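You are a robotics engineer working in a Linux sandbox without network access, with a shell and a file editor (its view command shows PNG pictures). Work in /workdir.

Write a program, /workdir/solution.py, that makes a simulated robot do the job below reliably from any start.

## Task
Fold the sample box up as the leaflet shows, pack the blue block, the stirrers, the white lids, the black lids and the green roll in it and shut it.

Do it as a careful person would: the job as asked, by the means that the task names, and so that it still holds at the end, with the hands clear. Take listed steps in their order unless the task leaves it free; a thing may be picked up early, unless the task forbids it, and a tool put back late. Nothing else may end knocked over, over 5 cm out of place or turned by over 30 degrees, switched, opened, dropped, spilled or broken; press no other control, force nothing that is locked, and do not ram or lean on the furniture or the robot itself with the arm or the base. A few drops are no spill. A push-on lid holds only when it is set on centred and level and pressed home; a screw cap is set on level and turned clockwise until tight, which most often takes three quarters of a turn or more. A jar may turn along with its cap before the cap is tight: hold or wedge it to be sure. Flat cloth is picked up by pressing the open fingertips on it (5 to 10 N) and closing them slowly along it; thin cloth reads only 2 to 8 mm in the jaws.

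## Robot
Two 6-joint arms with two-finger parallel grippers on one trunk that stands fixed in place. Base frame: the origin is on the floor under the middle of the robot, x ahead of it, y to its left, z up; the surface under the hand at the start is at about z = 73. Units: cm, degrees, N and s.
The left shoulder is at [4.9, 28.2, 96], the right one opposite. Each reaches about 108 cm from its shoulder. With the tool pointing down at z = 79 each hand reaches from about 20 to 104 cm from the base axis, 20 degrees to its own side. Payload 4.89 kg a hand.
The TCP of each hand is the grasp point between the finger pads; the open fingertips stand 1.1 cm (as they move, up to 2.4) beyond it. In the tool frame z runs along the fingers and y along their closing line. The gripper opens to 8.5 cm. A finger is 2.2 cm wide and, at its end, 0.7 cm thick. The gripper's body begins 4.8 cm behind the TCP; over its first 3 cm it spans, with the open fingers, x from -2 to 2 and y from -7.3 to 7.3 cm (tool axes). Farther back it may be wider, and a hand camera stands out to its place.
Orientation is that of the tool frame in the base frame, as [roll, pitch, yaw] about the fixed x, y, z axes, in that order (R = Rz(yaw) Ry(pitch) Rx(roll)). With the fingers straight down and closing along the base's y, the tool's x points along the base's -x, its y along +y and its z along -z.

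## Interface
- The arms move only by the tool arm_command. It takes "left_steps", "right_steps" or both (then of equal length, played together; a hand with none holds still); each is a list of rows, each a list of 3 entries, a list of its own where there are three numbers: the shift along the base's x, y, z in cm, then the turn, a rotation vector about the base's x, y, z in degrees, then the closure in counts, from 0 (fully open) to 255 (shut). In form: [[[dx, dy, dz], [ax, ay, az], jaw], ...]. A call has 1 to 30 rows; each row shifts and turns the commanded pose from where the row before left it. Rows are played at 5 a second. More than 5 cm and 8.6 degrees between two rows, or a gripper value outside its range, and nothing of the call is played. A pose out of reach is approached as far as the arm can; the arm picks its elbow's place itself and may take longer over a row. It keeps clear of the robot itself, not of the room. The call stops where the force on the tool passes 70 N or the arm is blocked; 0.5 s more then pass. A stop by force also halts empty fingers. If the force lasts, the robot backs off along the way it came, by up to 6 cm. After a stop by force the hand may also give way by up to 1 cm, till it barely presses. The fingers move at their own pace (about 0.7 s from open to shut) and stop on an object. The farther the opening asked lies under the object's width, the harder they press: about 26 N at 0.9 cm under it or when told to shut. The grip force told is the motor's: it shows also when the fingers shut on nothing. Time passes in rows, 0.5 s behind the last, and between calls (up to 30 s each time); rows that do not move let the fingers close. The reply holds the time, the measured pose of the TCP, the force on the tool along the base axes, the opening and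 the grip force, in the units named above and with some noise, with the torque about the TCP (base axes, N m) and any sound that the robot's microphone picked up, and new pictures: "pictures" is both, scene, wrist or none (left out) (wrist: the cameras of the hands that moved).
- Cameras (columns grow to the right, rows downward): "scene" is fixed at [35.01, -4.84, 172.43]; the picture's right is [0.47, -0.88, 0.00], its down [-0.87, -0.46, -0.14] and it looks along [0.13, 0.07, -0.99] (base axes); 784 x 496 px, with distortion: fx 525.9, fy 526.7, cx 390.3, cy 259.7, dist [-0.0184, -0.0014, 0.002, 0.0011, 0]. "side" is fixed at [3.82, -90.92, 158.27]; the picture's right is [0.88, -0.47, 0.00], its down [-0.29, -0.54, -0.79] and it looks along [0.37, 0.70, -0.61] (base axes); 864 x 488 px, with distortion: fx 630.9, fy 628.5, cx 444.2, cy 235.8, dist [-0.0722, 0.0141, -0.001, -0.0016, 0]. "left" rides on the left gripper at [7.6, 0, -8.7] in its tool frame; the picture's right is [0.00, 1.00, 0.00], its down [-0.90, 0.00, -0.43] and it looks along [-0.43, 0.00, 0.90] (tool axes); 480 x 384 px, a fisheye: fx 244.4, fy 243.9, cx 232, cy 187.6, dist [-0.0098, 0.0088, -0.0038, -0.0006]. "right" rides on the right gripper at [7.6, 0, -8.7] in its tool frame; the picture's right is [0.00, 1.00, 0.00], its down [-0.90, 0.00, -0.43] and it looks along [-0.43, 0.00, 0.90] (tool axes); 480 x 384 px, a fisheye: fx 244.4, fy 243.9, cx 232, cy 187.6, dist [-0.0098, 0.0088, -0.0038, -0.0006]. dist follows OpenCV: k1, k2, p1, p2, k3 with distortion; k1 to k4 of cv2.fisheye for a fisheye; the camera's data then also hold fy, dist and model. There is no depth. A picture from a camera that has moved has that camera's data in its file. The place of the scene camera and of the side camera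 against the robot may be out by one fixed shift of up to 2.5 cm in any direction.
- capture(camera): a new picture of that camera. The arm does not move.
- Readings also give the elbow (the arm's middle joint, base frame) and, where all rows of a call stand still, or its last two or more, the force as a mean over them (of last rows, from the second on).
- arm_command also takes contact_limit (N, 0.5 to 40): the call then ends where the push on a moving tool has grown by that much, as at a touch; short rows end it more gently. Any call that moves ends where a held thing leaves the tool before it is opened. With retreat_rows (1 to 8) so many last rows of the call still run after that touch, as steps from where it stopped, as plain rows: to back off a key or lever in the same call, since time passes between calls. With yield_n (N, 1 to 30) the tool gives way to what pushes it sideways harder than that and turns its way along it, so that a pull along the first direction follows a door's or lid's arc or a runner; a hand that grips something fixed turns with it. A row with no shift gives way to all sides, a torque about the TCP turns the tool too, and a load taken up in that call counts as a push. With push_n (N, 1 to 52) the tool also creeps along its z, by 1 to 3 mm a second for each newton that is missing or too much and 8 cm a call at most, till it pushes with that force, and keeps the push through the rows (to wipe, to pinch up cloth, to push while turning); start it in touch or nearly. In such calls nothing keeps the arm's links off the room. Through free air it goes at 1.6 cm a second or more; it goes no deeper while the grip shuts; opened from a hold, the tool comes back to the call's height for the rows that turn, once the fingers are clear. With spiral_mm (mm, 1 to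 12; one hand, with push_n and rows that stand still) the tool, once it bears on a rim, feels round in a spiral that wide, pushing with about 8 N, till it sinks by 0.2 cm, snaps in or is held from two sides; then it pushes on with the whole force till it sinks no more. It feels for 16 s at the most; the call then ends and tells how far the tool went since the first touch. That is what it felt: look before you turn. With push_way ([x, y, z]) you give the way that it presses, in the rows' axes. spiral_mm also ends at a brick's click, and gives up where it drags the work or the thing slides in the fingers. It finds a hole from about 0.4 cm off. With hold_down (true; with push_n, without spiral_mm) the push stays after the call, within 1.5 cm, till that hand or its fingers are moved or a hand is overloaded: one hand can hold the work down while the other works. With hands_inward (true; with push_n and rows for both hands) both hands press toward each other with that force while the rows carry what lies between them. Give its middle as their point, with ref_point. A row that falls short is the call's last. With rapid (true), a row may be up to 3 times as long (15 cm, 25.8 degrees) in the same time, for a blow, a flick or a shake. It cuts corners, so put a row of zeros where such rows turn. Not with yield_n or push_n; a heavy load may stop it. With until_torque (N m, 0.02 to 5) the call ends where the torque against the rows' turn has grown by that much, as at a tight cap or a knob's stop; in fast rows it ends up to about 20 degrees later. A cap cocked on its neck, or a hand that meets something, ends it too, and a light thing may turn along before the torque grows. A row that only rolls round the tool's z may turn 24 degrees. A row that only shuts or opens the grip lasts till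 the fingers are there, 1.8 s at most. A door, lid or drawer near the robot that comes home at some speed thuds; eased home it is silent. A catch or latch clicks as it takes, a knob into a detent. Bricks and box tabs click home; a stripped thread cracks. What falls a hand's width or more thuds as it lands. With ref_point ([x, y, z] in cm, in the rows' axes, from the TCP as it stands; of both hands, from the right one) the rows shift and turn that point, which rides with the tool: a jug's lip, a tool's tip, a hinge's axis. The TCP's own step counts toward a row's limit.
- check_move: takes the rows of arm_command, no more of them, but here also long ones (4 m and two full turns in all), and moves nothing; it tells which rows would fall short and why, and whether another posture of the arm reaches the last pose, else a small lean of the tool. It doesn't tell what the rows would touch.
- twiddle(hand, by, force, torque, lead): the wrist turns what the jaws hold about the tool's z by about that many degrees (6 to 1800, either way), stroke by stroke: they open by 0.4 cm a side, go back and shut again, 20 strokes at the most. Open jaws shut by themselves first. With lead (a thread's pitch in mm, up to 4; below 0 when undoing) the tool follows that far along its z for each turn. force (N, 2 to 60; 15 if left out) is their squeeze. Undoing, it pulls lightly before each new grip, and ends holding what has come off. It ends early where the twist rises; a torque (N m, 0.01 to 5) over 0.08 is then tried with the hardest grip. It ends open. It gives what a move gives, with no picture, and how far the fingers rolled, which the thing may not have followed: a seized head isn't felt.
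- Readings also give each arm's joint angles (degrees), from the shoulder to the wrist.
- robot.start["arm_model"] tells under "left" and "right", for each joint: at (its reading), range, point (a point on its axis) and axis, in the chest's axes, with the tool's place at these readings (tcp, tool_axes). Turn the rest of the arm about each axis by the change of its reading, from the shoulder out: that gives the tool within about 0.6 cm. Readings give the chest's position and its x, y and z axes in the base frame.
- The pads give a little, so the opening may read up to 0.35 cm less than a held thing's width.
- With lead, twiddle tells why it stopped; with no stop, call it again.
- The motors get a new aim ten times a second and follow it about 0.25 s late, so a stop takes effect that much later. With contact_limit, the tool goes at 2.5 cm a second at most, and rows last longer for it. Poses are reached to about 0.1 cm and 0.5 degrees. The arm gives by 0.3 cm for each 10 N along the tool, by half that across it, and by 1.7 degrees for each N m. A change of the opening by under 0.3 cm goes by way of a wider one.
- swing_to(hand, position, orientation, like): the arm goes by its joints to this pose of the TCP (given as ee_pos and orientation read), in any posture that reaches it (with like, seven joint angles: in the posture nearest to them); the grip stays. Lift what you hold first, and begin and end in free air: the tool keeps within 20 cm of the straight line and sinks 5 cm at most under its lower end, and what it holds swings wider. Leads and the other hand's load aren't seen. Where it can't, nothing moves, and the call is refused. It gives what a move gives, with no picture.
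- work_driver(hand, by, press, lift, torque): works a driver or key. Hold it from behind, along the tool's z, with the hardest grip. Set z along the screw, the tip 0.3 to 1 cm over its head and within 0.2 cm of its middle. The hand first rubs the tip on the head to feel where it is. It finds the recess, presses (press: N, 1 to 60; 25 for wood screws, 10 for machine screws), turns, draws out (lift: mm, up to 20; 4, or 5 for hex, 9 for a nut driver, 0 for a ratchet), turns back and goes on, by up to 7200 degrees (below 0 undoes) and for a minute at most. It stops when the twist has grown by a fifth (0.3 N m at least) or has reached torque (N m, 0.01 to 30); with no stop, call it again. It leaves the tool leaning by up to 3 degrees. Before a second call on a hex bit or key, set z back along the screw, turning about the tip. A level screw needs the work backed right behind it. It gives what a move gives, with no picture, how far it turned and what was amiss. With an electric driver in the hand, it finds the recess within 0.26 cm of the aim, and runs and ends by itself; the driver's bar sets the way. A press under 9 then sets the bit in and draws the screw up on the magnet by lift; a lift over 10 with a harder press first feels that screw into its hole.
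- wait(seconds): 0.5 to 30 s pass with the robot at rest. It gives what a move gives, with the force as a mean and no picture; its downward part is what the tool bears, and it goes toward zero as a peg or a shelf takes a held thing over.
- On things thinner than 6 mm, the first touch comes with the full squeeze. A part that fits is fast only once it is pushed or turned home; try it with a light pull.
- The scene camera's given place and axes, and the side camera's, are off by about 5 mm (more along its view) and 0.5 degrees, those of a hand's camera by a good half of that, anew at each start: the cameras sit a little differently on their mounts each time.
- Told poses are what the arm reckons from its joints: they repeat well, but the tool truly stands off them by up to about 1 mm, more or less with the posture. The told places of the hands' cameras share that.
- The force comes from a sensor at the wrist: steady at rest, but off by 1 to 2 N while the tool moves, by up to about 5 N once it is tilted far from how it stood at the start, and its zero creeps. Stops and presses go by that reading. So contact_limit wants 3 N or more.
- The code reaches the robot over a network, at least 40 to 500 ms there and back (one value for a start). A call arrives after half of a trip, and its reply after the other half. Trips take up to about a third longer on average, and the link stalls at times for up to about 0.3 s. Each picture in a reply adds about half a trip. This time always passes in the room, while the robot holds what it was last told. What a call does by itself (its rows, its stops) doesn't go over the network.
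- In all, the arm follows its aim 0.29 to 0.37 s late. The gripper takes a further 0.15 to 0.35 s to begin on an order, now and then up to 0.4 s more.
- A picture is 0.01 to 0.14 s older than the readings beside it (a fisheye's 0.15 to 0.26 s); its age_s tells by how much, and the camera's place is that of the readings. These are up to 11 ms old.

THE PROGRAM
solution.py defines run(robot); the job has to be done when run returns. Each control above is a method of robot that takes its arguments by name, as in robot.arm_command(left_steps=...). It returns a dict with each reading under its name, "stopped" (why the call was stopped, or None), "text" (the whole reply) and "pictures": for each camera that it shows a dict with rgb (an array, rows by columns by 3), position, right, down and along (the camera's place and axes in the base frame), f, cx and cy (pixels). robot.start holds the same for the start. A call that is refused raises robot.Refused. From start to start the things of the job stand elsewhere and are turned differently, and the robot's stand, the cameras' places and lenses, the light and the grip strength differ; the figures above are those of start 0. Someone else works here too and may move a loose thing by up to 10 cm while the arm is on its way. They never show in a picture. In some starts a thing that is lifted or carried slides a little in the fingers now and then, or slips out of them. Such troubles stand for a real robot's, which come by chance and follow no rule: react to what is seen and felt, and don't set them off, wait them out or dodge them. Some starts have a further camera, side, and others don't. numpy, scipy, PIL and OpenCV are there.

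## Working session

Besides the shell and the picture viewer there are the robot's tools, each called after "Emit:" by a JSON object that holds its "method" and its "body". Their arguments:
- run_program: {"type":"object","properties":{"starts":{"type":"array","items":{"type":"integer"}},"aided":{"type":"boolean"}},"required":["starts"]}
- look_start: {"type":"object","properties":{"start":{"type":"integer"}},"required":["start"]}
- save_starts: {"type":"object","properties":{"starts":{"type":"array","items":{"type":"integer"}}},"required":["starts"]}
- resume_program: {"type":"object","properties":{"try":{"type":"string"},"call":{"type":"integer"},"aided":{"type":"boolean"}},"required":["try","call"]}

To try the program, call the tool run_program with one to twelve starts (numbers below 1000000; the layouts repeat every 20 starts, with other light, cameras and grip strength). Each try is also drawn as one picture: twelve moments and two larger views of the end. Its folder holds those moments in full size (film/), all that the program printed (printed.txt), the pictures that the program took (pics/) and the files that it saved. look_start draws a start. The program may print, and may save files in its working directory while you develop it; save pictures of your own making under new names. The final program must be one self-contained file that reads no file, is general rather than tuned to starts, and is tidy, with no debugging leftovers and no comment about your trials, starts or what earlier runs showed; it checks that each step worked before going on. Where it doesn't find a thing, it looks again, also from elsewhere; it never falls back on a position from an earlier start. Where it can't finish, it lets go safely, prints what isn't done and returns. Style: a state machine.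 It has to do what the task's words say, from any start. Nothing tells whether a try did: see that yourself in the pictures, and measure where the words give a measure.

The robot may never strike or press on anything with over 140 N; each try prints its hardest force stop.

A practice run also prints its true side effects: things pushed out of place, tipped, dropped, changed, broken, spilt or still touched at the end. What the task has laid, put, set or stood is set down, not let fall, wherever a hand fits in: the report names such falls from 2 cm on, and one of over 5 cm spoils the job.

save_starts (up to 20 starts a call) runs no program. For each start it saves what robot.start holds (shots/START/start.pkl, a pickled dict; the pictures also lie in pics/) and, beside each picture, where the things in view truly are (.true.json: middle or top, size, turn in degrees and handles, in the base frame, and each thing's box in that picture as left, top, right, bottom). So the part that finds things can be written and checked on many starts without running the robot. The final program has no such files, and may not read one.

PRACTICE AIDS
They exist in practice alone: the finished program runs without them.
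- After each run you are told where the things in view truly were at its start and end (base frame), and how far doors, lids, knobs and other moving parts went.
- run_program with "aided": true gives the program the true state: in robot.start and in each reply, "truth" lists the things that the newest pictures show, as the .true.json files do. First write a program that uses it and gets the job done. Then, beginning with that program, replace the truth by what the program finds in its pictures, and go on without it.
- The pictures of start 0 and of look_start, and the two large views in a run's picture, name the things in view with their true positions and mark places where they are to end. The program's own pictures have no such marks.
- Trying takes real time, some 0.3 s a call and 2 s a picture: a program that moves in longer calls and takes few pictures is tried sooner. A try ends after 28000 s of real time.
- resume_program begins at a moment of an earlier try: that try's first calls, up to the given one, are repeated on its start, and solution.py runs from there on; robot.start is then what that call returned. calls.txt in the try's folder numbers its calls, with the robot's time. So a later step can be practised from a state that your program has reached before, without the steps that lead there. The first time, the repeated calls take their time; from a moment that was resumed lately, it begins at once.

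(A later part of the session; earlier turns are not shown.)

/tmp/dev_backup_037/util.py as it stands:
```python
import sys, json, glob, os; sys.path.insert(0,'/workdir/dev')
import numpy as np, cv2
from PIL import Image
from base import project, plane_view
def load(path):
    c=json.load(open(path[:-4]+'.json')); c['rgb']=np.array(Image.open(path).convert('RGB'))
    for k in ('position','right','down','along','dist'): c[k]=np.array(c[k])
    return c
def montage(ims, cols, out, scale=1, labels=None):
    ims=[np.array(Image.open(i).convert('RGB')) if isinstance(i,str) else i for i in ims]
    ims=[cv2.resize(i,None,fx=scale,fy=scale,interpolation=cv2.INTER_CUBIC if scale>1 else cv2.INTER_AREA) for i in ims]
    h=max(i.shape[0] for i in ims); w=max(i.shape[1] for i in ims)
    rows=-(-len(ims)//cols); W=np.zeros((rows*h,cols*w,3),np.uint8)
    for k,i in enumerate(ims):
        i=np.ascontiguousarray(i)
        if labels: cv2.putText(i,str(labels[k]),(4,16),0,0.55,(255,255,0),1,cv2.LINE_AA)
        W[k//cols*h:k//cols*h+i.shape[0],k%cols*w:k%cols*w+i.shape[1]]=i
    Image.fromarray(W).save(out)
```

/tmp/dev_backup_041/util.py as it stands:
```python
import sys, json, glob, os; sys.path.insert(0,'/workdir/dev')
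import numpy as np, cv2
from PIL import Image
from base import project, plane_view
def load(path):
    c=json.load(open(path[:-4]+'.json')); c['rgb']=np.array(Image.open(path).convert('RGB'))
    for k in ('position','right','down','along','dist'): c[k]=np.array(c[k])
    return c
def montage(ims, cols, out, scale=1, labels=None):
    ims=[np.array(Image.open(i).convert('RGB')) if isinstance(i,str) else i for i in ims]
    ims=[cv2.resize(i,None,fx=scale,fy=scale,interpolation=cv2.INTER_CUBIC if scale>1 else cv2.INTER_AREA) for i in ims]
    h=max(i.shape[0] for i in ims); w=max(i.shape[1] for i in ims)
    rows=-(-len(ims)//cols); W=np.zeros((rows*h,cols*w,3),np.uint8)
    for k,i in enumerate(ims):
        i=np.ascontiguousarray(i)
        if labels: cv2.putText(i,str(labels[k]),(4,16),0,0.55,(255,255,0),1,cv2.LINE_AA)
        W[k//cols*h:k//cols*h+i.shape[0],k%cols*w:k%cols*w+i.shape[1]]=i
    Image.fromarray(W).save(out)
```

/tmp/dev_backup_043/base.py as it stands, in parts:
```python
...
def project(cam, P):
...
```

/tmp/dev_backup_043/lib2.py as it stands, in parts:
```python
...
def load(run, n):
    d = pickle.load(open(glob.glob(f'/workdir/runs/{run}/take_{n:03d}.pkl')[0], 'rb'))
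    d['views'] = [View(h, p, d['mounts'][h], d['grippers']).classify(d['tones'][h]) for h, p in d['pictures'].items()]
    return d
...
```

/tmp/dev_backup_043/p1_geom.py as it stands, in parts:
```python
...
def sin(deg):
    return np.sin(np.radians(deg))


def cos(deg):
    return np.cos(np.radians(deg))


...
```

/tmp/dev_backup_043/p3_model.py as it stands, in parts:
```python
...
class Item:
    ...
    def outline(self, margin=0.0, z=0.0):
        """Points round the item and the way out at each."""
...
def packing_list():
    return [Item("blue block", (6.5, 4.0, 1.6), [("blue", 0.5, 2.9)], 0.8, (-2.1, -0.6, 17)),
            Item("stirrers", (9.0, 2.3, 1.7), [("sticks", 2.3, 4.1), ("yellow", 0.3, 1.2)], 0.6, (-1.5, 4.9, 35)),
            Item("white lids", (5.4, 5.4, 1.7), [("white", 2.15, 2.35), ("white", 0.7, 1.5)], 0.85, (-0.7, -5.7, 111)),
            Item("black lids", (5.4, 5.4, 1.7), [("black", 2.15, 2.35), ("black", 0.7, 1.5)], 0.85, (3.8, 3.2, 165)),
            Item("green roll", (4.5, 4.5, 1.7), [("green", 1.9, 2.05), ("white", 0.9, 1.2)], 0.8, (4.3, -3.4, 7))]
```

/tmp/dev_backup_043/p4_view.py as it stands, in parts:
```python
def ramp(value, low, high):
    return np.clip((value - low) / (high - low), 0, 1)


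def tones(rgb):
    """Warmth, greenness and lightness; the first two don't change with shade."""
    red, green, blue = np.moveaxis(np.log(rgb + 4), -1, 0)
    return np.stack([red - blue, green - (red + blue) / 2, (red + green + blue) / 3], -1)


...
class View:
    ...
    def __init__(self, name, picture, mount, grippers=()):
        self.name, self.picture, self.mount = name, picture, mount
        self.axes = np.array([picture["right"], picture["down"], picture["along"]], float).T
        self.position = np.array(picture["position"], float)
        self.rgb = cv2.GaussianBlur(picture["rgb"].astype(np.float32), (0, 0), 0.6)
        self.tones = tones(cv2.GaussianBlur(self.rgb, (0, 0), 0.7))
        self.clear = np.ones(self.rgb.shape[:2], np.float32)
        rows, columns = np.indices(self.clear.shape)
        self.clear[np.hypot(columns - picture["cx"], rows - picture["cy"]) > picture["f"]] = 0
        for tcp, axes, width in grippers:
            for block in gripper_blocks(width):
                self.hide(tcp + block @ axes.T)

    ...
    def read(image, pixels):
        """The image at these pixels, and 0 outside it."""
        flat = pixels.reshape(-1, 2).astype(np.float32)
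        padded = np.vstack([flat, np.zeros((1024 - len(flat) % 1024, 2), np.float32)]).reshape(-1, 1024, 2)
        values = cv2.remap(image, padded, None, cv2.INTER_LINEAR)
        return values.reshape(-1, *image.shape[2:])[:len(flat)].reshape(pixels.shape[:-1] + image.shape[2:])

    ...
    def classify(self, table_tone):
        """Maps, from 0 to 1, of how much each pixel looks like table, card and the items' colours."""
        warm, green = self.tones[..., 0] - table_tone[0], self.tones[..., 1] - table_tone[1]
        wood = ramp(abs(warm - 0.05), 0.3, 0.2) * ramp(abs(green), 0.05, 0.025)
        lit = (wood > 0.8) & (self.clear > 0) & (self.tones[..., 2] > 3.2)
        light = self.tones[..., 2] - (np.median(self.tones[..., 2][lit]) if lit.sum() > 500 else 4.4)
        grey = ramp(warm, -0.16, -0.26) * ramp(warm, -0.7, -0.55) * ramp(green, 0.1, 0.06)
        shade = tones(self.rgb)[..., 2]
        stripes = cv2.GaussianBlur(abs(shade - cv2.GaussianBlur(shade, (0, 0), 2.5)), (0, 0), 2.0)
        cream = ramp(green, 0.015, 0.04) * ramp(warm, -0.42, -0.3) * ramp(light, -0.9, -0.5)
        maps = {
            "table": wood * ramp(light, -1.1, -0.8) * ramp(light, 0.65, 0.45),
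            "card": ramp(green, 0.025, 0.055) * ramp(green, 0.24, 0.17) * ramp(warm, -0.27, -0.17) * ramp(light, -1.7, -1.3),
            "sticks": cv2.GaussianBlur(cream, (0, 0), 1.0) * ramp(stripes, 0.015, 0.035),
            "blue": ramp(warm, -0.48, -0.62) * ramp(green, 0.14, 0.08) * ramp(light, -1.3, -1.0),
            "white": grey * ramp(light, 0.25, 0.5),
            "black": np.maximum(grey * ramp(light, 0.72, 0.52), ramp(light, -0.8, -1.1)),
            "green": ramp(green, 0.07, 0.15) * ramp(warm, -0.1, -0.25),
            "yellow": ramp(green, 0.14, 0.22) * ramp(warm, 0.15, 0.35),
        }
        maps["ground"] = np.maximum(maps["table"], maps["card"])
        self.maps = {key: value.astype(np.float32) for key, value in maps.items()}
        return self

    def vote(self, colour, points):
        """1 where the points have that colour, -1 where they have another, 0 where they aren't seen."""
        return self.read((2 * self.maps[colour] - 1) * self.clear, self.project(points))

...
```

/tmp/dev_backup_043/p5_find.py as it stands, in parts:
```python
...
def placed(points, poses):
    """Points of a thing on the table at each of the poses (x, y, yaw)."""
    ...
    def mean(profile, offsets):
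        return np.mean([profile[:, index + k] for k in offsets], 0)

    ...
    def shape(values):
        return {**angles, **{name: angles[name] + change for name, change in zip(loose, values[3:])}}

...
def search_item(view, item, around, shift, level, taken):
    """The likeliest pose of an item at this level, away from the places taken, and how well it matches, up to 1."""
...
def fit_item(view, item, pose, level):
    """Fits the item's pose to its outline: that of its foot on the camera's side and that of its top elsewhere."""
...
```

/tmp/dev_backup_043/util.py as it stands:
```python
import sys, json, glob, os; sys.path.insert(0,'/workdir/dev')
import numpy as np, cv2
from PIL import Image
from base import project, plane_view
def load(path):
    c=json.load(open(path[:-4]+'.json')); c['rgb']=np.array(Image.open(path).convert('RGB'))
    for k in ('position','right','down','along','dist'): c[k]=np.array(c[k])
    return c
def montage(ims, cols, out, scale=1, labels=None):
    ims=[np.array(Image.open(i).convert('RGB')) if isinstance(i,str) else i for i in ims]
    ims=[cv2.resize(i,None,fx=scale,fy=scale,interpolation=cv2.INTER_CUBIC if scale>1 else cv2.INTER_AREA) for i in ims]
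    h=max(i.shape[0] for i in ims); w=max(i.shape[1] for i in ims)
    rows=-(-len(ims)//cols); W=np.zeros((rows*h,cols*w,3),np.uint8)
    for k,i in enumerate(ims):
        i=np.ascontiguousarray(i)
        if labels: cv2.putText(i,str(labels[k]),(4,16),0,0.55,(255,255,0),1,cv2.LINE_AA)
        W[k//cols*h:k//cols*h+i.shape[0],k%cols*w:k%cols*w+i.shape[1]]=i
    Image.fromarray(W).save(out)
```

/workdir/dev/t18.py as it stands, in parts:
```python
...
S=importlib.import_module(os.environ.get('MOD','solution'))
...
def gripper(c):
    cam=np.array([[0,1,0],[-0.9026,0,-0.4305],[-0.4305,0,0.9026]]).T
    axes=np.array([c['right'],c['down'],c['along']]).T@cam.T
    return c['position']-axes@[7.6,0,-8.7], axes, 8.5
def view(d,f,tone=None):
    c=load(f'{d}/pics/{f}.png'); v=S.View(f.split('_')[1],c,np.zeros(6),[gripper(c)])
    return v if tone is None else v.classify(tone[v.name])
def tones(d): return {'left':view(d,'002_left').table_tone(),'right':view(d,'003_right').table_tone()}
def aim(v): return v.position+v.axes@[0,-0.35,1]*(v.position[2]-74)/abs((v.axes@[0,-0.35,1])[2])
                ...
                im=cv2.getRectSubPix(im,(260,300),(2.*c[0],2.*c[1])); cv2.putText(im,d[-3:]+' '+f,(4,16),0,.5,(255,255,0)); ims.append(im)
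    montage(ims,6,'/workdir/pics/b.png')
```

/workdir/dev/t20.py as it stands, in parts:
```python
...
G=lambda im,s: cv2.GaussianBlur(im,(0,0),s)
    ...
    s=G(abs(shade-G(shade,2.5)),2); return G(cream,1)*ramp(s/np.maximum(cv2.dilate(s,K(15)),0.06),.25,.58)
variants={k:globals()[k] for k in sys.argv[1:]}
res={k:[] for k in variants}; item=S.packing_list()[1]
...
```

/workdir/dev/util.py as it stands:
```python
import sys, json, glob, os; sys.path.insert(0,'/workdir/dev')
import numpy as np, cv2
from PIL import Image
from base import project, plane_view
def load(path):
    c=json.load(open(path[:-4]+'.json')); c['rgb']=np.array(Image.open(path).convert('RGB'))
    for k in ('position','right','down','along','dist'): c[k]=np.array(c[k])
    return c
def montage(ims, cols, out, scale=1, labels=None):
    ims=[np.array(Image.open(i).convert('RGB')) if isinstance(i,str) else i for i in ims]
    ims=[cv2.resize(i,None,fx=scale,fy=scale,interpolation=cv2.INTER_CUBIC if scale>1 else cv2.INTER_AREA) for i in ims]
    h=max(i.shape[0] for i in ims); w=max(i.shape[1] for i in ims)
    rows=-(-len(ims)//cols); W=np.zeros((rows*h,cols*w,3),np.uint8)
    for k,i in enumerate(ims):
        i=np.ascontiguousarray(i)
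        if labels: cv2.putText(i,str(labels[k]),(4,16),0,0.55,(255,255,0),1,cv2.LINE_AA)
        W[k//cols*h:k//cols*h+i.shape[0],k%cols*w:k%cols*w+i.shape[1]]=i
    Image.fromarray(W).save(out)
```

```bash
cd /workdir; python3 - <<'E'
s=open('dev/t20.py').read()
s=s.replace("variants=","""def F(shade,cream):
    s=G(abs(shade-G(shade,2.5)),2); top=cv2.morphologyEx(G(shade,.7),cv2.MORPH_CLOSE,np.ones((5,5)))
    return G(cream,1)*ramp(s,.015,.035)*ramp(top-G(shade,14),-0.02,0.06)
def H(shade,cream):
    s=G(abs(shade-G(shade,2.5)),2)
    return G(cream,1)*ramp(s,.015,.035)*ramp(G(shade,2)-G(shade,14),-0.08,0.02)
def J(shade,cream):
    s=G(abs(shade-G(shade,2.5)),2)
    return G(cream,1)*ramp(s,.015,.035)*ramp(G(shade,2)-G(shade,14),-0.04,0.04)
NOISE,BLUR=float(os.environ.get('NOISE',0)),float(os.environ.get('BLUR',0))
import t18; _load=t18.load
def load2(p):
    c=_load(p); im=c['rgb'].astype(np.float32)
    if BLUR: im=G(im,BLUR)
    if NOISE: im=im+np.random.default_rng(1).normal(0,NOISE,im.shape[:2])[...,None]
    c['rgb']=np.clip(im,0,255).astype(np.uint8); return c
t18.load=load2
data=[x for x in data if not (x[0]=='W' and x[1][-1]=='7' and int(x[1][-3:])%20==7)]
r='/workdir/runs/046_start204'
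data+=[('B',r,f,tones(r),np.array(p),0.3) for f,p in (('249_left',[38.3,6.6,31]),('287_left',[37.7,5.8,33]),('268_left',[38,6,33]))]
variants=""").replace("'WAI'","'WAIB'")
open('dev/t20.py','w').write(s)
E
python3 dev/t20.py F H J | cut -c1-110; echo noise; NOISE=5 python3 dev/t20.py A F H J | cut -c1-110; echo blur; BLUR=1.0 python3 dev/t20.py A F H J | cut -c1-110
```

```text
F W 44 match [0.77 0.81 0.84 0.94] shift [0.37 0.61 0.67] turn [0.4 0.9 1.  1.6] | low 206 003_right | turn 20
F A 48 match [0.97 0.98 1.   1.  ] shift [0.02 0.42 0.57] turn [0.1 0.8 1.1 1.5] | low 147 262_right | turn 10
F I 188 match [0.97 0.97 1.   1.  ] shift [0.31 0.56 0.72] turn [0.4 2.9 3.4 4.2] | low 107 258_left | turn 10
F B 3 match [1. 1. 1. 1.] shift [0.28 0.4  0.43] turn [1.3 2.8 3.  3.2] | low 204 249_left | turn 204 249_left
H W 44 match [0.77 0.81 0.84 0.94] shift [0.36 0.59 0.67] turn [0.4 0.8 1.  1.4] | low 206 003_right | turn 20
H A 48 match [0.97 0.98 1.   1.  ] shift [0.02 0.42 0.56] turn [0.2 0.8 1.1 1.5] | low 147 262_right | turn 10
H I 188 match [0.92 0.97 0.99 1.  ] shift [0.31 0.56 0.73] turn [0.4 3.1 4.  6.4] | low 207 288_left | turn 10
H B 3 match [1. 1. 1. 1.] shift [0.28 0.39 0.41] turn [1.2 2.6 2.8 2.9] | low 204 249_left | turn 204 249_left
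J W 44 match [0.77 0.81 0.84 0.94] shift [0.37 0.59 0.67] turn [0.4 0.9 1.1 1.5] | low 206 003_right | turn 20
J A 48 match [0.97 0.98 1.   1.  ] shift [0.02 0.42 0.56] turn [0.2 0.8 1.2 1.5] | low 147 262_right | turn 10
J I 188 match [0.96 0.98 1.   1.  ] shift [0.29 0.55 0.71] turn [0.4 3.1 3.6 4.1] | low 207 288_left | turn 10
J B 3 match [1. 1. 1. 1.] shift [0.28 0.39 0.42] turn [1.3 2.7 3.  3.1] | low 204 249_left | turn 204 249_left
noise
A W 44 match [0.78 0.81 0.85 0.94] shift [0.33 0.57 0.68] turn [0.3 0.8 1.1 1.4] | low 206 003_right | turn 10
A A 48 match [0.97 0.98 1.   1.  ] shift [0.02 0.42 0.56] turn [0.1 0.5 0.7 1. ] | low 147 262_right | turn 20
A I 188 match [0.51 0.54 0.58 0.65] shift [0.38 0.72 1.  ] turn [24.8 31.7 38.6 86.2] | low 109 344_right | tu
A B 3 match [0.49 0.5  0.51 0.56] shift [0.58 0.66 0.68] turn [47.  55.8 57.4 58.1] | low 204 268_left | turn 
F W 44 match [0.78 0.81 0.85 0.94] shift [0.36 0.61 0.68] turn [0.4 0.9 1.2 1.5] | low 206 003_right | turn 20
F A 48 match [0.97 0.98 1.   1.  ] shift [0.02 0.42 0.56] turn [0.1 0.8 1.1 1.2] | low 147 262_right | turn 10
F I 188 match [0.81 0.83 0.91 1.  ] shift [0.28 0.55 0.78] turn [0.4 3.2 4.4 6.1] | low 147 351_right | turn 1
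F B 3 match [1. 1. 1. 1.] shift [0.29 0.4  0.43] turn [1.3 2.8 3.1 3.2] | low 204 249_left | turn 204 249_left
H W 44 match [0.78 0.81 0.85 0.94] shift [0.36 0.59 0.67] turn [0.4 0.9 1.1 1.4] | low 206 003_right | turn 20
H A 48 match [0.97 0.98 1.   1.  ] shift [0.02 0.42 0.56] turn [0.1 0.8 1.  1.2] | low 147 262_right | turn 10
H I 188 match [0.78 0.82 0.86 0.99] shift [0.27 0.53 0.79] turn [0.6 3.8 4.5 5.9] | low 143 364_left | turn 10
H B 3 match [0.95 0.95 0.96 1.  ] shift [0.28 0.39 0.41] turn [1.2 2.6 2.9 3. ] | low 204 287_left | turn 204 
J W 44 match [0.78 0.81 0.85 0.94] shift [0.38 0.59 0.67] turn [0.4 0.9 1.2 1.5] | low 206 003_right | turn 20
J A 48 match [0.97 0.98 1.   1.  ] shift [0.02 0.42 0.56] turn [0.1 0.8 1.1 1.2] | low 147 262_right | turn 10
J I 188 match [0.82 0.85 0.94 1.  ] shift [0.28 0.54 0.71] turn [0.5 3.6 5.4 6.2] | low 147 351_right | turn 1
J B 3 match [1. 1. 1. 1.] shift [0.28 0.39 0.42] turn [1.3 2.7 3.  3.1] | low 204 249_left | turn 204 249_left
blur
A W 44 match [0.74 0.77 0.82 0.91] shift [0.36 0.55 0.7 ] turn [0.4 1.  1.7 1.9] | low 206 003_right | turn 20
A A 48 match [0.97 0.98 0.99 1.  ] shift [0.02 0.42 0.56] turn [0.1 0.7 1.  1.1] | low 211 213_right | turn 10
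A I 188 match [0.78 0.82 0.84 0.91] shift [0.3  0.53 0.78] turn [ 2.9  6.9 11.  19.4] | low 145 343_right | tu
A B 3 match [1. 1. 1. 1.] shift [0.08 0.26 0.31] turn [1.5 2.3 2.5 2.5] | low 204 249_left | turn 204 287_left
F W 44 match [0.74 0.77 0.82 0.91] shift [0.39 0.62 0.68] turn [0.4 1.  1.3 1.6] | low 206 003_right | turn 11
F A 48 match [0.97 0.98 0.99 1.  ] shift [0.04 0.43 0.57] turn [0.2 0.9 1.2 1.4] | low 211 213_right | turn 10
F I 188 match [0.96 0.98 1.   1.  ] shift [0.32 0.56 0.72] turn [0.4 2.9 3.4 4. ] | low 147 351_right | turn 1
F B 3 match [1. 1. 1. 1.] shift [0.28 0.4  0.43] turn [1.4 2.8 3.1 3.2] | low 204 249_left | turn 204 249_left
H W 44 match [0.74 0.77 0.82 0.91] shift [0.37 0.58 0.67] turn [0.4 1.  1.1 1.2] | low 206 003_right | turn 10
H A 48 match [0.97 0.98 0.99 1.  ] shift [0.04 0.42 0.57] turn [0.2 0.9 1.2 1.4] | low 211 213_right | turn 10
H I 188 match [0.96 0.98 0.99 1.  ] shift [0.3  0.54 0.76] turn [0.4 3.  3.5 4.3] | low 147 351_right | turn 1
H B 3 match [1. 1. 1. 1.] shift [0.28 0.38 0.4 ] turn [1.3 2.6 2.8 2.9] | low 204 249_left | turn 204 249_left
J W 44 match [0.74 0.77 0.82 0.91] shift [0.38 0.59 0.67] turn [0.4 1.  1.2 1.7] | low 206 003_right | turn 11
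J A 48 match [0.97 0.97 0.99 1.  ] shift [0.04 0.42 0.57] turn [0.2 0.9 1.2 1.4] | low 211 213_right | turn 10
J I 188 match [0.96 0.98 0.99 1.  ] shift [0.31 0.53 0.71] turn [0.5 3.1 3.6 4.7] | low 147 351_right | turn 1
J B 3 match [1. 1. 1. 1.] shift [0.28 0.39 0.41] turn [1.3 2.7 2.9 3. ] | low 204 249_left | turn 204 249_left
```

```bash
cd /workdir; python3 - <<'E'
s=open('dev/p4_view.py').read()
s=s.replace('''def tones(rgb):''','''def blur(image, spread):
    return cv2.GaussianBlur(image, (0, 0), spread)


def tones(rgb):''')
s=s.replace('cv2.GaussianBlur(picture["rgb"].astype(np.float32), (0, 0), 0.6)','blur(picture["rgb"].astype(np.float32), 0.6)')
s=s.replace('cv2.GaussianBlur(self.rgb, (0, 0), 0.7)','blur(self.rgb, 0.7)')
s=s.replace('''        stripes = cv2.GaussianBlur(abs(shade - cv2.GaussianBlur(shade, (0, 0), 2.5)), (0, 0), 2.0)
''','''        striped = ramp(blur(abs(shade - blur(shade, 2.5)), 2.0), 0.015, 0.035)
        brighter = ramp(blur(shade, 2.0) - blur(shade, 14), -0.04, 0.04)
''')
s=s.replace('cv2.GaussianBlur(cream, (0, 0), 1.0) * ramp(stripes, 0.015, 0.035)','blur(cream, 1.0) * striped * brighter')
open('dev/p4_view.py','w').write(s)
E
grep -n "GaussianBlur\|blur" dev/p[0-9]_*.py | cut -c1-170; cat dev/p[0-9]_*.py > /tmp/cand.py
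cat > dev/t21.py <<'E'
import sys, pickle, os; sys.path.insert(0,'/workdir/dev'); sys.path.insert(0,'/tmp'); os.environ['MOD']='cand'
from t18 import *
import t18, json
data=pickle.load(open('/tmp/stir.pkl','rb'))
NOISE,GAIN=float(os.environ.get('NOISE',0)),float(os.environ.get('GAIN',1)); _load=t18.load
def load2(p):
    c=_load(p); im=c['rgb'].astype(np.float32)*GAIN
    if NOISE: im=im+np.random.default_rng(1).normal(0,NOISE,im.shape)
    c['rgb']=np.clip(im,0,255).astype(np.uint8); return c
t18.load=load2
last={d:(f,ref) for k,d,f,T,ref,l in data if k=='I'}; items=S.packing_list(); res={}
for d,(f,ref) in last.items():
    T=tones(d); v=view(d,f,T); yaw=ref[2]-35; R=np.array([[S.cos(yaw),-S.sin(yaw)],[S.sin(yaw),S.cos(yaw)]]); o=ref[:2]-R@[-1.5,4.9]
    tr={t['name']:t for cam in ('scene','side','left','right') for p in glob.glob(f'/workdir/shots/{int(d[-3:])%20}/pics/000_{cam}.true.json') for t in json.load(open(p))['things']}
    wide=[view(d,'002_left',T),view(d,'003_right',T)]
    for it in items:
        e=np.array([*(o+R@it.slot[:2]),yaw+it.slot[2]]); p,m=S.search_item(v,it,e,1.8,.3,[]); q=S.fit_item(v,it,p,.3)
        res.setdefault(('in',it.name),[]).append((m,np.linalg.norm(q[:2]-e[:2]),d[-3:]))
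        e=np.array(tr[it.name]['centre']); p,m=max((S.search_item(w,it,e,1.8,0,[]) for w in wide),key=lambda x:x[1])
        res.setdefault(('wide',it.name),[]).append((m,np.linalg.norm(p[:2]-e[:2]),d[-3:]))
for k,r in sorted(res.items()):
    x=np.array([t[:2] for t in r]); print(k,np.percentile(x[:,0],[0,5,50]).round(2),'shift',np.percentile(x[:,1],[50,100]).round(2),r[x[:,0].argmin()][2])
E
python3 dev/t21.py; echo noise; NOISE=4 python3 dev/t21.py
```

```text
dev/p4_view.py:7:def blur(image, spread):
dev/p4_view.py:8:    return cv2.GaussianBlur(image, (0, 0), spread)
dev/p4_view.py:33:        self.rgb = blur(picture["rgb"].astype(np.float32), 0.6)
dev/p4_view.py:34:        self.tones = tones(blur(self.rgb, 0.7))
dev/p4_view.py:81:        striped = ramp(blur(abs(shade - blur(shade, 2.5)), 2.0), 0.015, 0.035)
dev/p4_view.py:82:        brighter = ramp(blur(shade, 2.0) - blur(shade, 14), -0.04, 0.04)
dev/p4_view.py:87:            "sticks": blur(cream, 1.0) * striped * brighter,
('in', 'black lids') [0.98 0.99 1.  ] shift [0.32 0.83] 116
('in', 'blue block') [1. 1. 1.] shift [0.31 1.52] 100
('in', 'green roll') [0.98 0.99 1.  ] shift [0.26 0.84] 107
('in', 'stirrers') [0.96 0.99 1.  ] shift [0.27 0.71] 105
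('in', 'white lids') [0.73 0.87 0.93] shift [0.38 1.  ] 120
('wide', 'black lids') [0.89 0.93 1.  ] shift [0.4  1.21] 105
('wide', 'blue block') [1. 1. 1.] shift [0.54 1.12] 100
('wide', 'green roll') [0.99 0.99 1.  ] shift [0.28 0.7 ] 205
('wide', 'stirrers') [0.76 0.81 0.93] shift [0.51 1.91] 107
('wide', 'white lids') [1. 1. 1.] shift [0.32 0.72] 110
noise
('in', 'black lids') [0.89 0.97 1.  ] shift [0.33 0.84] 147
('in', 'blue block') [1. 1. 1.] shift [0.31 1.52] 100
('in', 'green roll') [0.98 0.99 1.  ] shift [0.27 0.8 ] 107
('in', 'stirrers') [0.96 0.99 1.  ] shift [0.31 0.71] 147
('in', 'white lids') [0.72 0.8  0.9 ] shift [0.39 1.  ] 120
('wide', 'black lids') [0.87 0.92 1.  ] shift [0.4  1.17] 158
('wide', 'blue block') [1. 1. 1.] shift [0.51 1.  ] 100
('wide', 'green roll') [0.98 0.99 1.  ] shift [0.3 0.7] 145
('wide', 'stirrers') [0.77 0.81 0.92] shift [0.5  1.91] 107
('wide', 'white lids') [1. 1. 1.] shift [0.32 0.67] 158
```

```bash
cd /workdir; cat > dev/t22.py <<'E'
import sys, pickle, os; sys.path.insert(0,'/workdir/dev'); sys.path.insert(0,'/tmp'); os.environ['MOD']='cand'
from t18 import *
data=pickle.load(open('/tmp/stir.pkl','rb'))
by={}
for k,d,f,T,ref,l in data:
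    if k=='I': by.setdefault(d,[]).append((f,ref,T))
it=S.packing_list()[2]; rows=[]
for d,l in by.items():
  for f,ref,T in l[-3:]:
    v=view(d,f,T); yaw=ref[2]-35; R=np.array([[S.cos(yaw),-S.sin(yaw)],[S.sin(yaw),S.cos(yaw)]]); o=ref[:2]-R@[-1.5,4.9]
    e=np.array([*(o+R@it.slot[:2]),0]); p,m=S.search_item(v,it,e,1.8,.3,[]); q=S.fit_item(v,it,p,.3)
    marks=[v.vote(c,S.placed(pt+[0,0,.3],p)).mean() for c,pt in it.marks]; ring=S.placed(it.outline(.9,.3+it.height/2)[0][::2],p)
    rows.append((m,d,f,v,p,marks,.4-v.vote('white',ring).mean(),.6+v.vote('ground',ring).mean(),T))
rows.sort(key=lambda r:r[0]); ims=[]
for m,d,f,v,p,marks,ends,stands,T in rows[:14]:
    px=v.project(S.placed(np.vstack([pt for c,pt in it.marks])+[0,0,.3],p)); t=v.read(v.tones,px)-[*T[v.name],0]
    print(d[-3:],f,round(m,2),np.round(marks,2),round(ends,2),round(stands,2),'warm',np.percentile(t[:,0],[10,50,90]).round(2),'green',np.percentile(t[:,1],[10,50,90]).round(2),'light',np.percentile(t[:,2],[10,50,90]).round(2))
    if len(ims)<12:
      c=px.mean(0).astype(int)
      for im in (v.picture['rgb'].copy(), (255*np.dstack([v.maps['white'],v.maps['white'],v.maps['ground']])).astype(np.uint8)):
        im=cv2.resize(im,None,fx=2,fy=2,interpolation=cv2.INTER_CUBIC)
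        for q in px: cv2.circle(im,tuple((2*q+.5).astype(int)),1,(255,0,255),-1)
        im=cv2.getRectSubPix(im,(240,240),(2.*c[0],2.*c[1])); cv2.putText(im,d[-3:]+' '+f,(4,16),0,.5,(255,0,0)); ims.append(im)
montage(ims,6,'/workdir/pics/b.png')
E
python3 dev/t22.py
```

```text
120 333_left 0.73 [0.57 1.  ] 1.4 1.02 warm [-0.36 -0.36 -0.35] green [0.01 0.02 0.02] light [5.06 5.24 5.29]
204 388_right 0.75 [0.64 1.  ] 1.39 0.83 warm [-0.4  -0.39 -0.38] green [0.02 0.02 0.02] light [4.76 5.05 5.16]
204 366_right 0.78 [0.66 1.  ] 1.4 0.97 warm [-0.41 -0.4  -0.37] green [0.01 0.02 0.03] light [4.63 4.95 5.06]
120 311_left 0.8 [0.68 1.  ] 1.4 1.21 warm [-0.36 -0.36 -0.34] green [0.01 0.02 0.02] light [5.16 5.27 5.33]
120 288_left 0.83 [0.72 1.  ] 1.4 1.19 warm [-0.36 -0.36 -0.34] green [0.01 0.02 0.02] light [5.12 5.24 5.31]
204 344_right 0.83 [0.73 1.  ] 1.4 1.07 warm [-0.4  -0.39 -0.38] green [0.01 0.02 0.03] light [4.79 5.07 5.18]
101 332_right 0.87 [0.85 1.  ] 1.4 0.82 warm [-0.39 -0.38 -0.37] green [0.02 0.02 0.03] light [4.95 5.14 5.23]
201 328_right 0.87 [0.9 1. ] 1.4 0.81 warm [-0.4  -0.4  -0.38] green [0.02 0.02 0.03] light [4.86 5.08 5.17]
117 329_right 0.88 [0.81 1.  ] 1.4 1.03 warm [-0.37 -0.37 -0.35] green [0.02 0.02 0.02] light [4.96 5.17 5.27]
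100 316_left 0.89 [0.84 1.  ] 1.4 0.88 warm [-0.38 -0.38 -0.36] green [0.01 0.02 0.02] light [5.16 5.33 5.4 ]
206 312_left 0.89 [0.85 1.  ] 1.4 0.86 warm [-0.4  -0.39 -0.36] green [0.02 0.02 0.02] light [5.07 5.32 5.38]
129 356_left 0.89 [0.9 1. ] 1.4 0.84 warm [-0.36 -0.33 -0.31] green [0.01 0.02 0.02] light [5.34 5.52 5.55]
111 299_right 0.89 [0.83 1.  ] 1.4 0.99 warm [-0.36 -0.36 -0.34] green [0.01 0.01 0.02] light [5.24 5.41 5.48]
100 345_left 0.89 [0.85 1.  ] 1.4 0.88 warm [-0.38 -0.38 -0.36] green [0.01 0.02 0.02] light [5.03 5.24 5.31]
```

View /workdir/pics/b.png

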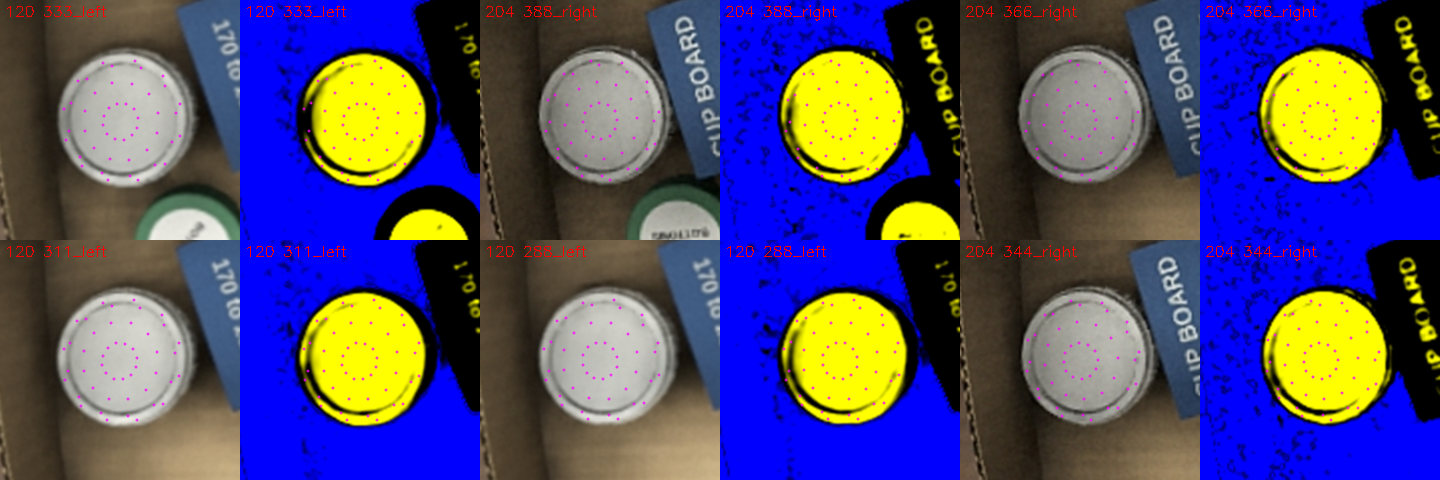

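```bash
cd /workdir; cat > dev/t23.py <<'E'
import sys, pickle, os, json; sys.path.insert(0,'/workdir/dev'); sys.path.insert(0,'/tmp'); os.environ['MOD']='cand'
from t18 import *
ramp=S.ramp
data=pickle.load(open('/tmp/stir.pkl','rb'))
last={d:(f,ref,T) for k,d,f,T,ref,l in data if k=='I'}; items=S.packing_list(); W,Bk=items[2],items[3]; res={}
def setwhite(v,tone,lo):
    warm, green = v.tones[..., 0] - tone[0], v.tones[..., 1] - tone[1]
    wood = ramp(abs(warm - 0.05), 0.3, 0.2) * ramp(abs(green), 0.05, 0.025)
    lit = (wood > 0.8) & (v.clear > 0) & (v.tones[..., 2] > 3.2)
    light = v.tones[..., 2] - (np.median(v.tones[..., 2][lit]) if lit.sum() > 500 else 4.4)
    v.maps['white']=(ramp(warm, -0.16, -0.26) * ramp(warm, -0.7, -0.55) * ramp(green, 0.1, 0.06)*ramp(light,lo,lo+.25)).astype(np.float32)
for d,(f,ref,T) in last.items():
    v=view(d,f,T); yaw=ref[2]-35; R=np.array([[S.cos(yaw),-S.sin(yaw)],[S.sin(yaw),S.cos(yaw)]]); o=ref[:2]-R@[-1.5,4.9]
    tr={t['name']:t for cam in ('scene','side','left','right') for p in glob.glob(f'/workdir/shots/{int(d[-3:])%20}/pics/000_{cam}.true.json') for t in json.load(open(p))['things']}
    wide=[view(d,'002_left',T),view(d,'003_right',T)]
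    fs=sorted((os.path.basename(f)[:-4] for f in glob.glob(d+'/pics/*.png')),key=lambda f:int(f.split('_')[0])); nums=[int(f.split('_')[0]) for f in fs]
    near=[]
    for g in [f for f,k in zip(fs,nums) if k-1 not in nums and k+1 not in nums and k][-7:]:
        tcp=gripper(load(f'{d}/pics/{g}.png'))[0]
        if abs(tcp[2]-83.1)<0.6:
            a=view(d,g,T); p,m=S.search_item(a,Bk,aim(a),5,0,[])
            if m>.85 and np.linalg.norm(p[:2]-o)>12: near.append((a,p))
    for lo in (.25,.15,.05,-.05):
        for w in [v]+wide+[a for a,p in near]: setwhite(w,T[w.name],lo)
        add=lambda k,m: res.setdefault((k,lo),[]).append(m)
        add('1 true in',S.search_item(v,W,o+R@W.slot[:2],1.8,.3,[])[1]); add('2 black in',S.search_item(v,W,o+R@Bk.slot[:2],1.8,.3,[])[1])
        add('3 green in',S.search_item(v,W,o+R@items[4].slot[:2],0.9,.3,[])[1])
        add('4 true wide',max(S.search_item(w,W,tr[W.name]['centre'],1.8,0,[])[1] for w in wide))
        add('5 black wide',max(S.search_item(w,W,tr[Bk.name]['centre'],1.8,0,[])[1] for w in wide))
        c=np.array(tr[W.name]['centre'][:2]); ring=[c]+[c+3*np.array([S.cos(a),S.sin(a)]) for a in range(0,360,45)]
        add('6 other wide',max(S.search_item(w,W,S.WORK_AREA,42,0,ring)[1] for w in wide))
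        for a,p in near: add('7 black near',S.search_item(a,W,p,1.8,0,[])[1])
for k,r in sorted(res.items()): print(k,len(r),np.percentile(r,[0,5,50,95,100]).round(2))
E
time python3 dev/t23.py
```

```text
('1 true in', -0.05) 47 [0.91 0.91 0.99 1.   1.  ]
('1 true in', 0.05) 47 [0.9  0.91 0.98 1.   1.  ]
('1 true in', 0.15) 47 [0.88 0.89 0.97 1.   1.  ]
('1 true in', 0.25) 47 [0.73 0.87 0.93 0.98 1.  ]
('2 black in', -0.05) 47 [-0.5  -0.42  0.05  0.39  0.53]
('2 black in', 0.05) 47 [-0.5  -0.49 -0.17  0.19  0.27]
('2 black in', 0.15) 47 [-0.5  -0.5  -0.34 -0.    0.15]
('2 black in', 0.25) 47 [-0.5  -0.5  -0.46 -0.22 -0.05]
('3 green in', -0.05) 47 [0.07 0.1  0.14 0.19 0.24]
('3 green in', 0.05) 47 [0.06 0.09 0.13 0.2  0.21]
('3 green in', 0.15) 47 [0.05 0.08 0.13 0.18 0.2 ]
('3 green in', 0.25) 47 [0.04 0.07 0.12 0.17 0.18]
('4 true wide', -0.05) 47 [1. 1. 1. 1. 1.]
('4 true wide', 0.05) 47 [1. 1. 1. 1. 1.]
('4 true wide', 0.15) 47 [1. 1. 1. 1. 1.]
('4 true wide', 0.25) 47 [1. 1. 1. 1. 1.]
('5 black wide', -0.05) 47 [-0.38 -0.    0.22  0.72  0.92]
('5 black wide', 0.05) 47 [-0.38 -0.25  0.18  0.35  0.71]
('5 black wide', 0.15) 47 [-0.39 -0.37  0.18  0.22  0.42]
('5 black wide', 0.25) 47 [-0.5  -0.38  0.18  0.22  0.22]
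('6 other wide', -0.05) 47 [0.58 0.62 0.68 0.71 0.92]
('6 other wide', 0.05) 47 [0.58 0.63 0.67 0.7  0.71]
('6 other wide', 0.15) 47 [0.6  0.62 0.66 0.68 0.7 ]
('6 other wide', 0.25) 47 [0.56 0.57 0.63 0.67 0.68]
('7 black near', -0.05) 49 [-0.5  -0.49 -0.31 -0.08 -0.03]
('7 black near', 0.05) 49 [-0.5  -0.5  -0.4  -0.24 -0.17]
('7 black near', 0.15) 49 [-0.5  -0.5  -0.47 -0.35 -0.17]
('7 black near', 0.25) 49 [-0.5  -0.5  -0.5  -0.43 -0.17]
real	0m31.344s
user	0m31.309s
sys	0m0.148s
```

```bash
cd /workdir; sed -i 's/"white": grey \* ramp(light, 0.25, 0.5)/"white": grey * ramp(light, 0.1, 0.35)/' dev/p4_view.py; cat dev/p[0-9]_*.py > /tmp/cand.py; python3 dev/t21.py | grep -E "white|green"; python3 - <<'E'
import glob,re,collections
res=collections.defaultdict(list)
for f in sorted(glob.glob('/workdir/runs/04[0145]_*/log.txt')):
    L=open(f).read().split('\n'); tag=''
    for i,l in enumerate(L):
        if l.startswith('=='): tag=re.sub(r' \(after.*','',l[3:])
        if 'SEE' in l and i+1<len(L) and 'fit T' in L[i+1]:
            sh=[]; k=i+1
            while k<len(L) and 'fit T' in L[k] and len(sh)<3: sh.append(float(re.search(r'share (\S+)',L[k]).group(1))); k+=1
            res[re.sub('left|right','',tag)].append((max(sh),f.split('/')[-2]))
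for k,r in sorted(res.items(),key=lambda kv:min(kv[1]))[:9]:
    r.sort(); print(k,len(r),r[:3],r[len(r)//2][0])
E
```

```text
('in', 'green roll') [1. 1. 1.] shift [0.26 0.84] 107
('in', 'white lids') [0.89 0.9  0.97] shift [0.37 0.99] 101
('wide', 'green roll') [0.99 0.99 1.  ] shift [0.28 0.7 ] 205
('wide', 'white lids') [1. 1. 1.] shift [0.3  0.76] 100
CHECK_FOLD shut the lid 24 [(0.24, '041_start47'), (0.24, '041_start9'), (0.36, '045_start113')] 0.86
FOLD lift the back wall 60 [(0.6, '045_start143'), (0.71, '045_start143'), (0.71, '045_start143')] 0.91
FOLD fold the  back ear in 58 [(0.67, '045_start143'), (0.76, '041_start12'), (0.77, '041_start38')] 0.92
CHECK_PACK pack the green roll 23 [(0.68, '045_start143'), (0.77, '041_start47'), (0.79, '041_start12')] 0.86
CHECK_PACK pack the white lids 23 [(0.69, '045_start143'), (0.77, '041_start47'), (0.82, '041_start14')] 0.86
FOLD lift the lid 23 [(0.71, '041_start11'), (0.73, '041_start3'), (0.75, '041_start41')] 0.79
FOLD fold the  front ear in 58 [(0.71, '041_start47'), (0.71, '041_start47'), (0.75, '045_start147')] 0.87
CHECK_PACK pack the stirrers 23 [(0.71, '041_start47'), (0.74, '045_start143'), (0.84, '041_start0')] 0.88
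CHECK_PACK pack the black lids 24 [(0.71, '045_start143'), (0.83, '041_start47'), (0.85, '041_start12')] 0.87
```

```bash
cd /workdir; awk '/CHECK_FOLD shut the lid/{c=1} c' runs/045_start113/log.txt | cut -c1-190 | head -24; for r in runs/045_*; do awk '/CHECK_FOLD shut the lid/{c=1} c' $r/log.txt | grep "fit T" | sed 's/.*share //; s/ err.*//' | tr '\n' ' '; echo $r; done
```

```text
== CHECK_FOLD shut the lid (after call 366, cpu 22)
  [367] t=756.6 | L -0.02,9.90,15.84 F-2,0,1 w8.53 | R -0.19,-10.00,16.04 F0,-1,1 w8.53 
  [368] SEE left box[54.4, 5.6, 73.1] yaw-35.0 tilt0 RS=90 LS=90 RFE=90 LFE=90 RBE=90 LBE=90 LID=93 RW=90 LW=90
  [369] SEE right box[54.4, 5.6, 73.1] yaw-35.0 tilt0 RS=90 LS=90 RFE=90 LFE=90 RBE=90 LBE=90 LID=93 RW=90 LW=90
    fit T [ 54.86   5.75 -29.28] share 0.36 err [0.46 0.15 5.72] BW=88 LID=92 RW=91 LW=92 FLAP=87
    fit T [ 54.94   5.84 -29.31] share 0.18 err [0.54 0.24 5.69] BW=10 RW=91 LW=92 FLAP=74
    fit T [ 54.93   5.84 -29.3 ] share 0.24 err [0.53 0.24 5.7 ] BW=32 LID=30 RW=91 LW=92 FLAP=74
    fit L [ 54.13   5.64 -34.8 ] share 0.83 err [-0.27  0.04  0.2 ] BW=83 LID=97 RW=91 LW=92 FLAP=87
    fit L [ 54.13   5.66 -34.8 ] share 0.41 err [-0.27  0.06  0.2 ] BW=10 RW=91 LW=92 FLAP=74
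    fit L [ 54.13   5.67 -34.75] share 0.50 err [-0.27  0.07  0.25] BW=32 LID=30 RW=91 LW=92 FLAP=74
    crease LID 88..110
    fit T [ 54.13   5.64 -34.8 ] share 0.83 err [-0.27  0.04  0.2 ] BW=83 LID=97 RW=91 LW=92 FLAP=87
== FINISH  (after call 369, cpu 23)
  [370] t=761.2 | L -11.01,8.61,34.08 F-0,-1,-1 w8.53 | R 10.71,-22.58,34.08 F-0,-0,0 w8.53 
== END t=761.2 calls 370 cpu 23
0.81 0.44 0.56 0.82 runs/045_start100
0.90 0.46 0.58 0.89 runs/045_start109
0.89 0.50 0.59 0.91 runs/045_start112
0.36 0.18 0.24 0.83 runs/045_start113
0.91 0.54 0.61 0.92 runs/045_start129
0.90 0.46 0.59 0.93 runs/045_start141
0.66 0.30 0.37 0.71 runs/045_start143
0.88 0.44 0.56 0.88 runs/045_start145
0.52 0.26 0.31 0.57 runs/045_start147
0.86 0.44 0.55 0.90 runs/045_start154
runs/045_start156
0.91 0.52 0.60 0.93 runs/045_start158
```

```bash
cd /workdir; (cd dev && python3 smoke.py | tail -2); cat dev/p[0-9]_*.py > solution.py; python3 -c "import solution; print('ok')"; diff /tmp/cand_046.py solution.py; cp solution.py /tmp/cand_047.py
```

```text
The box is folded, packed and shut.
515.8 212 [38.63  1.12  0.72]
ok
397a398,401
> def blur(image, spread):
>     return cv2.GaussianBlur(image, (0, 0), spread)
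> 
> 
420,421c424,425
<         self.rgb = cv2.GaussianBlur(picture["rgb"].astype(np.float32), (0, 0), 0.6)
<         self.tones = tones(cv2.GaussianBlur(self.rgb, (0, 0), 0.7))
---
>         self.rgb = blur(picture["rgb"].astype(np.float32), 0.6)
>         self.tones = tones(blur(self.rgb, 0.7))
468c472,473
<         stripes = cv2.GaussianBlur(abs(shade - cv2.GaussianBlur(shade, (0, 0), 2.5)), (0, 0), 2.0)
---
>         striped = ramp(blur(abs(shade - blur(shade, 2.5)), 2.0), 0.015, 0.035)
>         brighter = ramp(blur(shade, 2.0) - blur(shade, 14), -0.04, 0.04)
473c478
<             "sticks": cv2.GaussianBlur(cream, (0, 0), 1.0) * ramp(stripes, 0.015, 0.035),
---
>             "sticks": blur(cream, 1.0) * striped * brighter,
475c480
<             "white": grey * ramp(light, 0.25, 0.5),
---
>             "white": grey * ramp(light, 0.1, 0.35),
```

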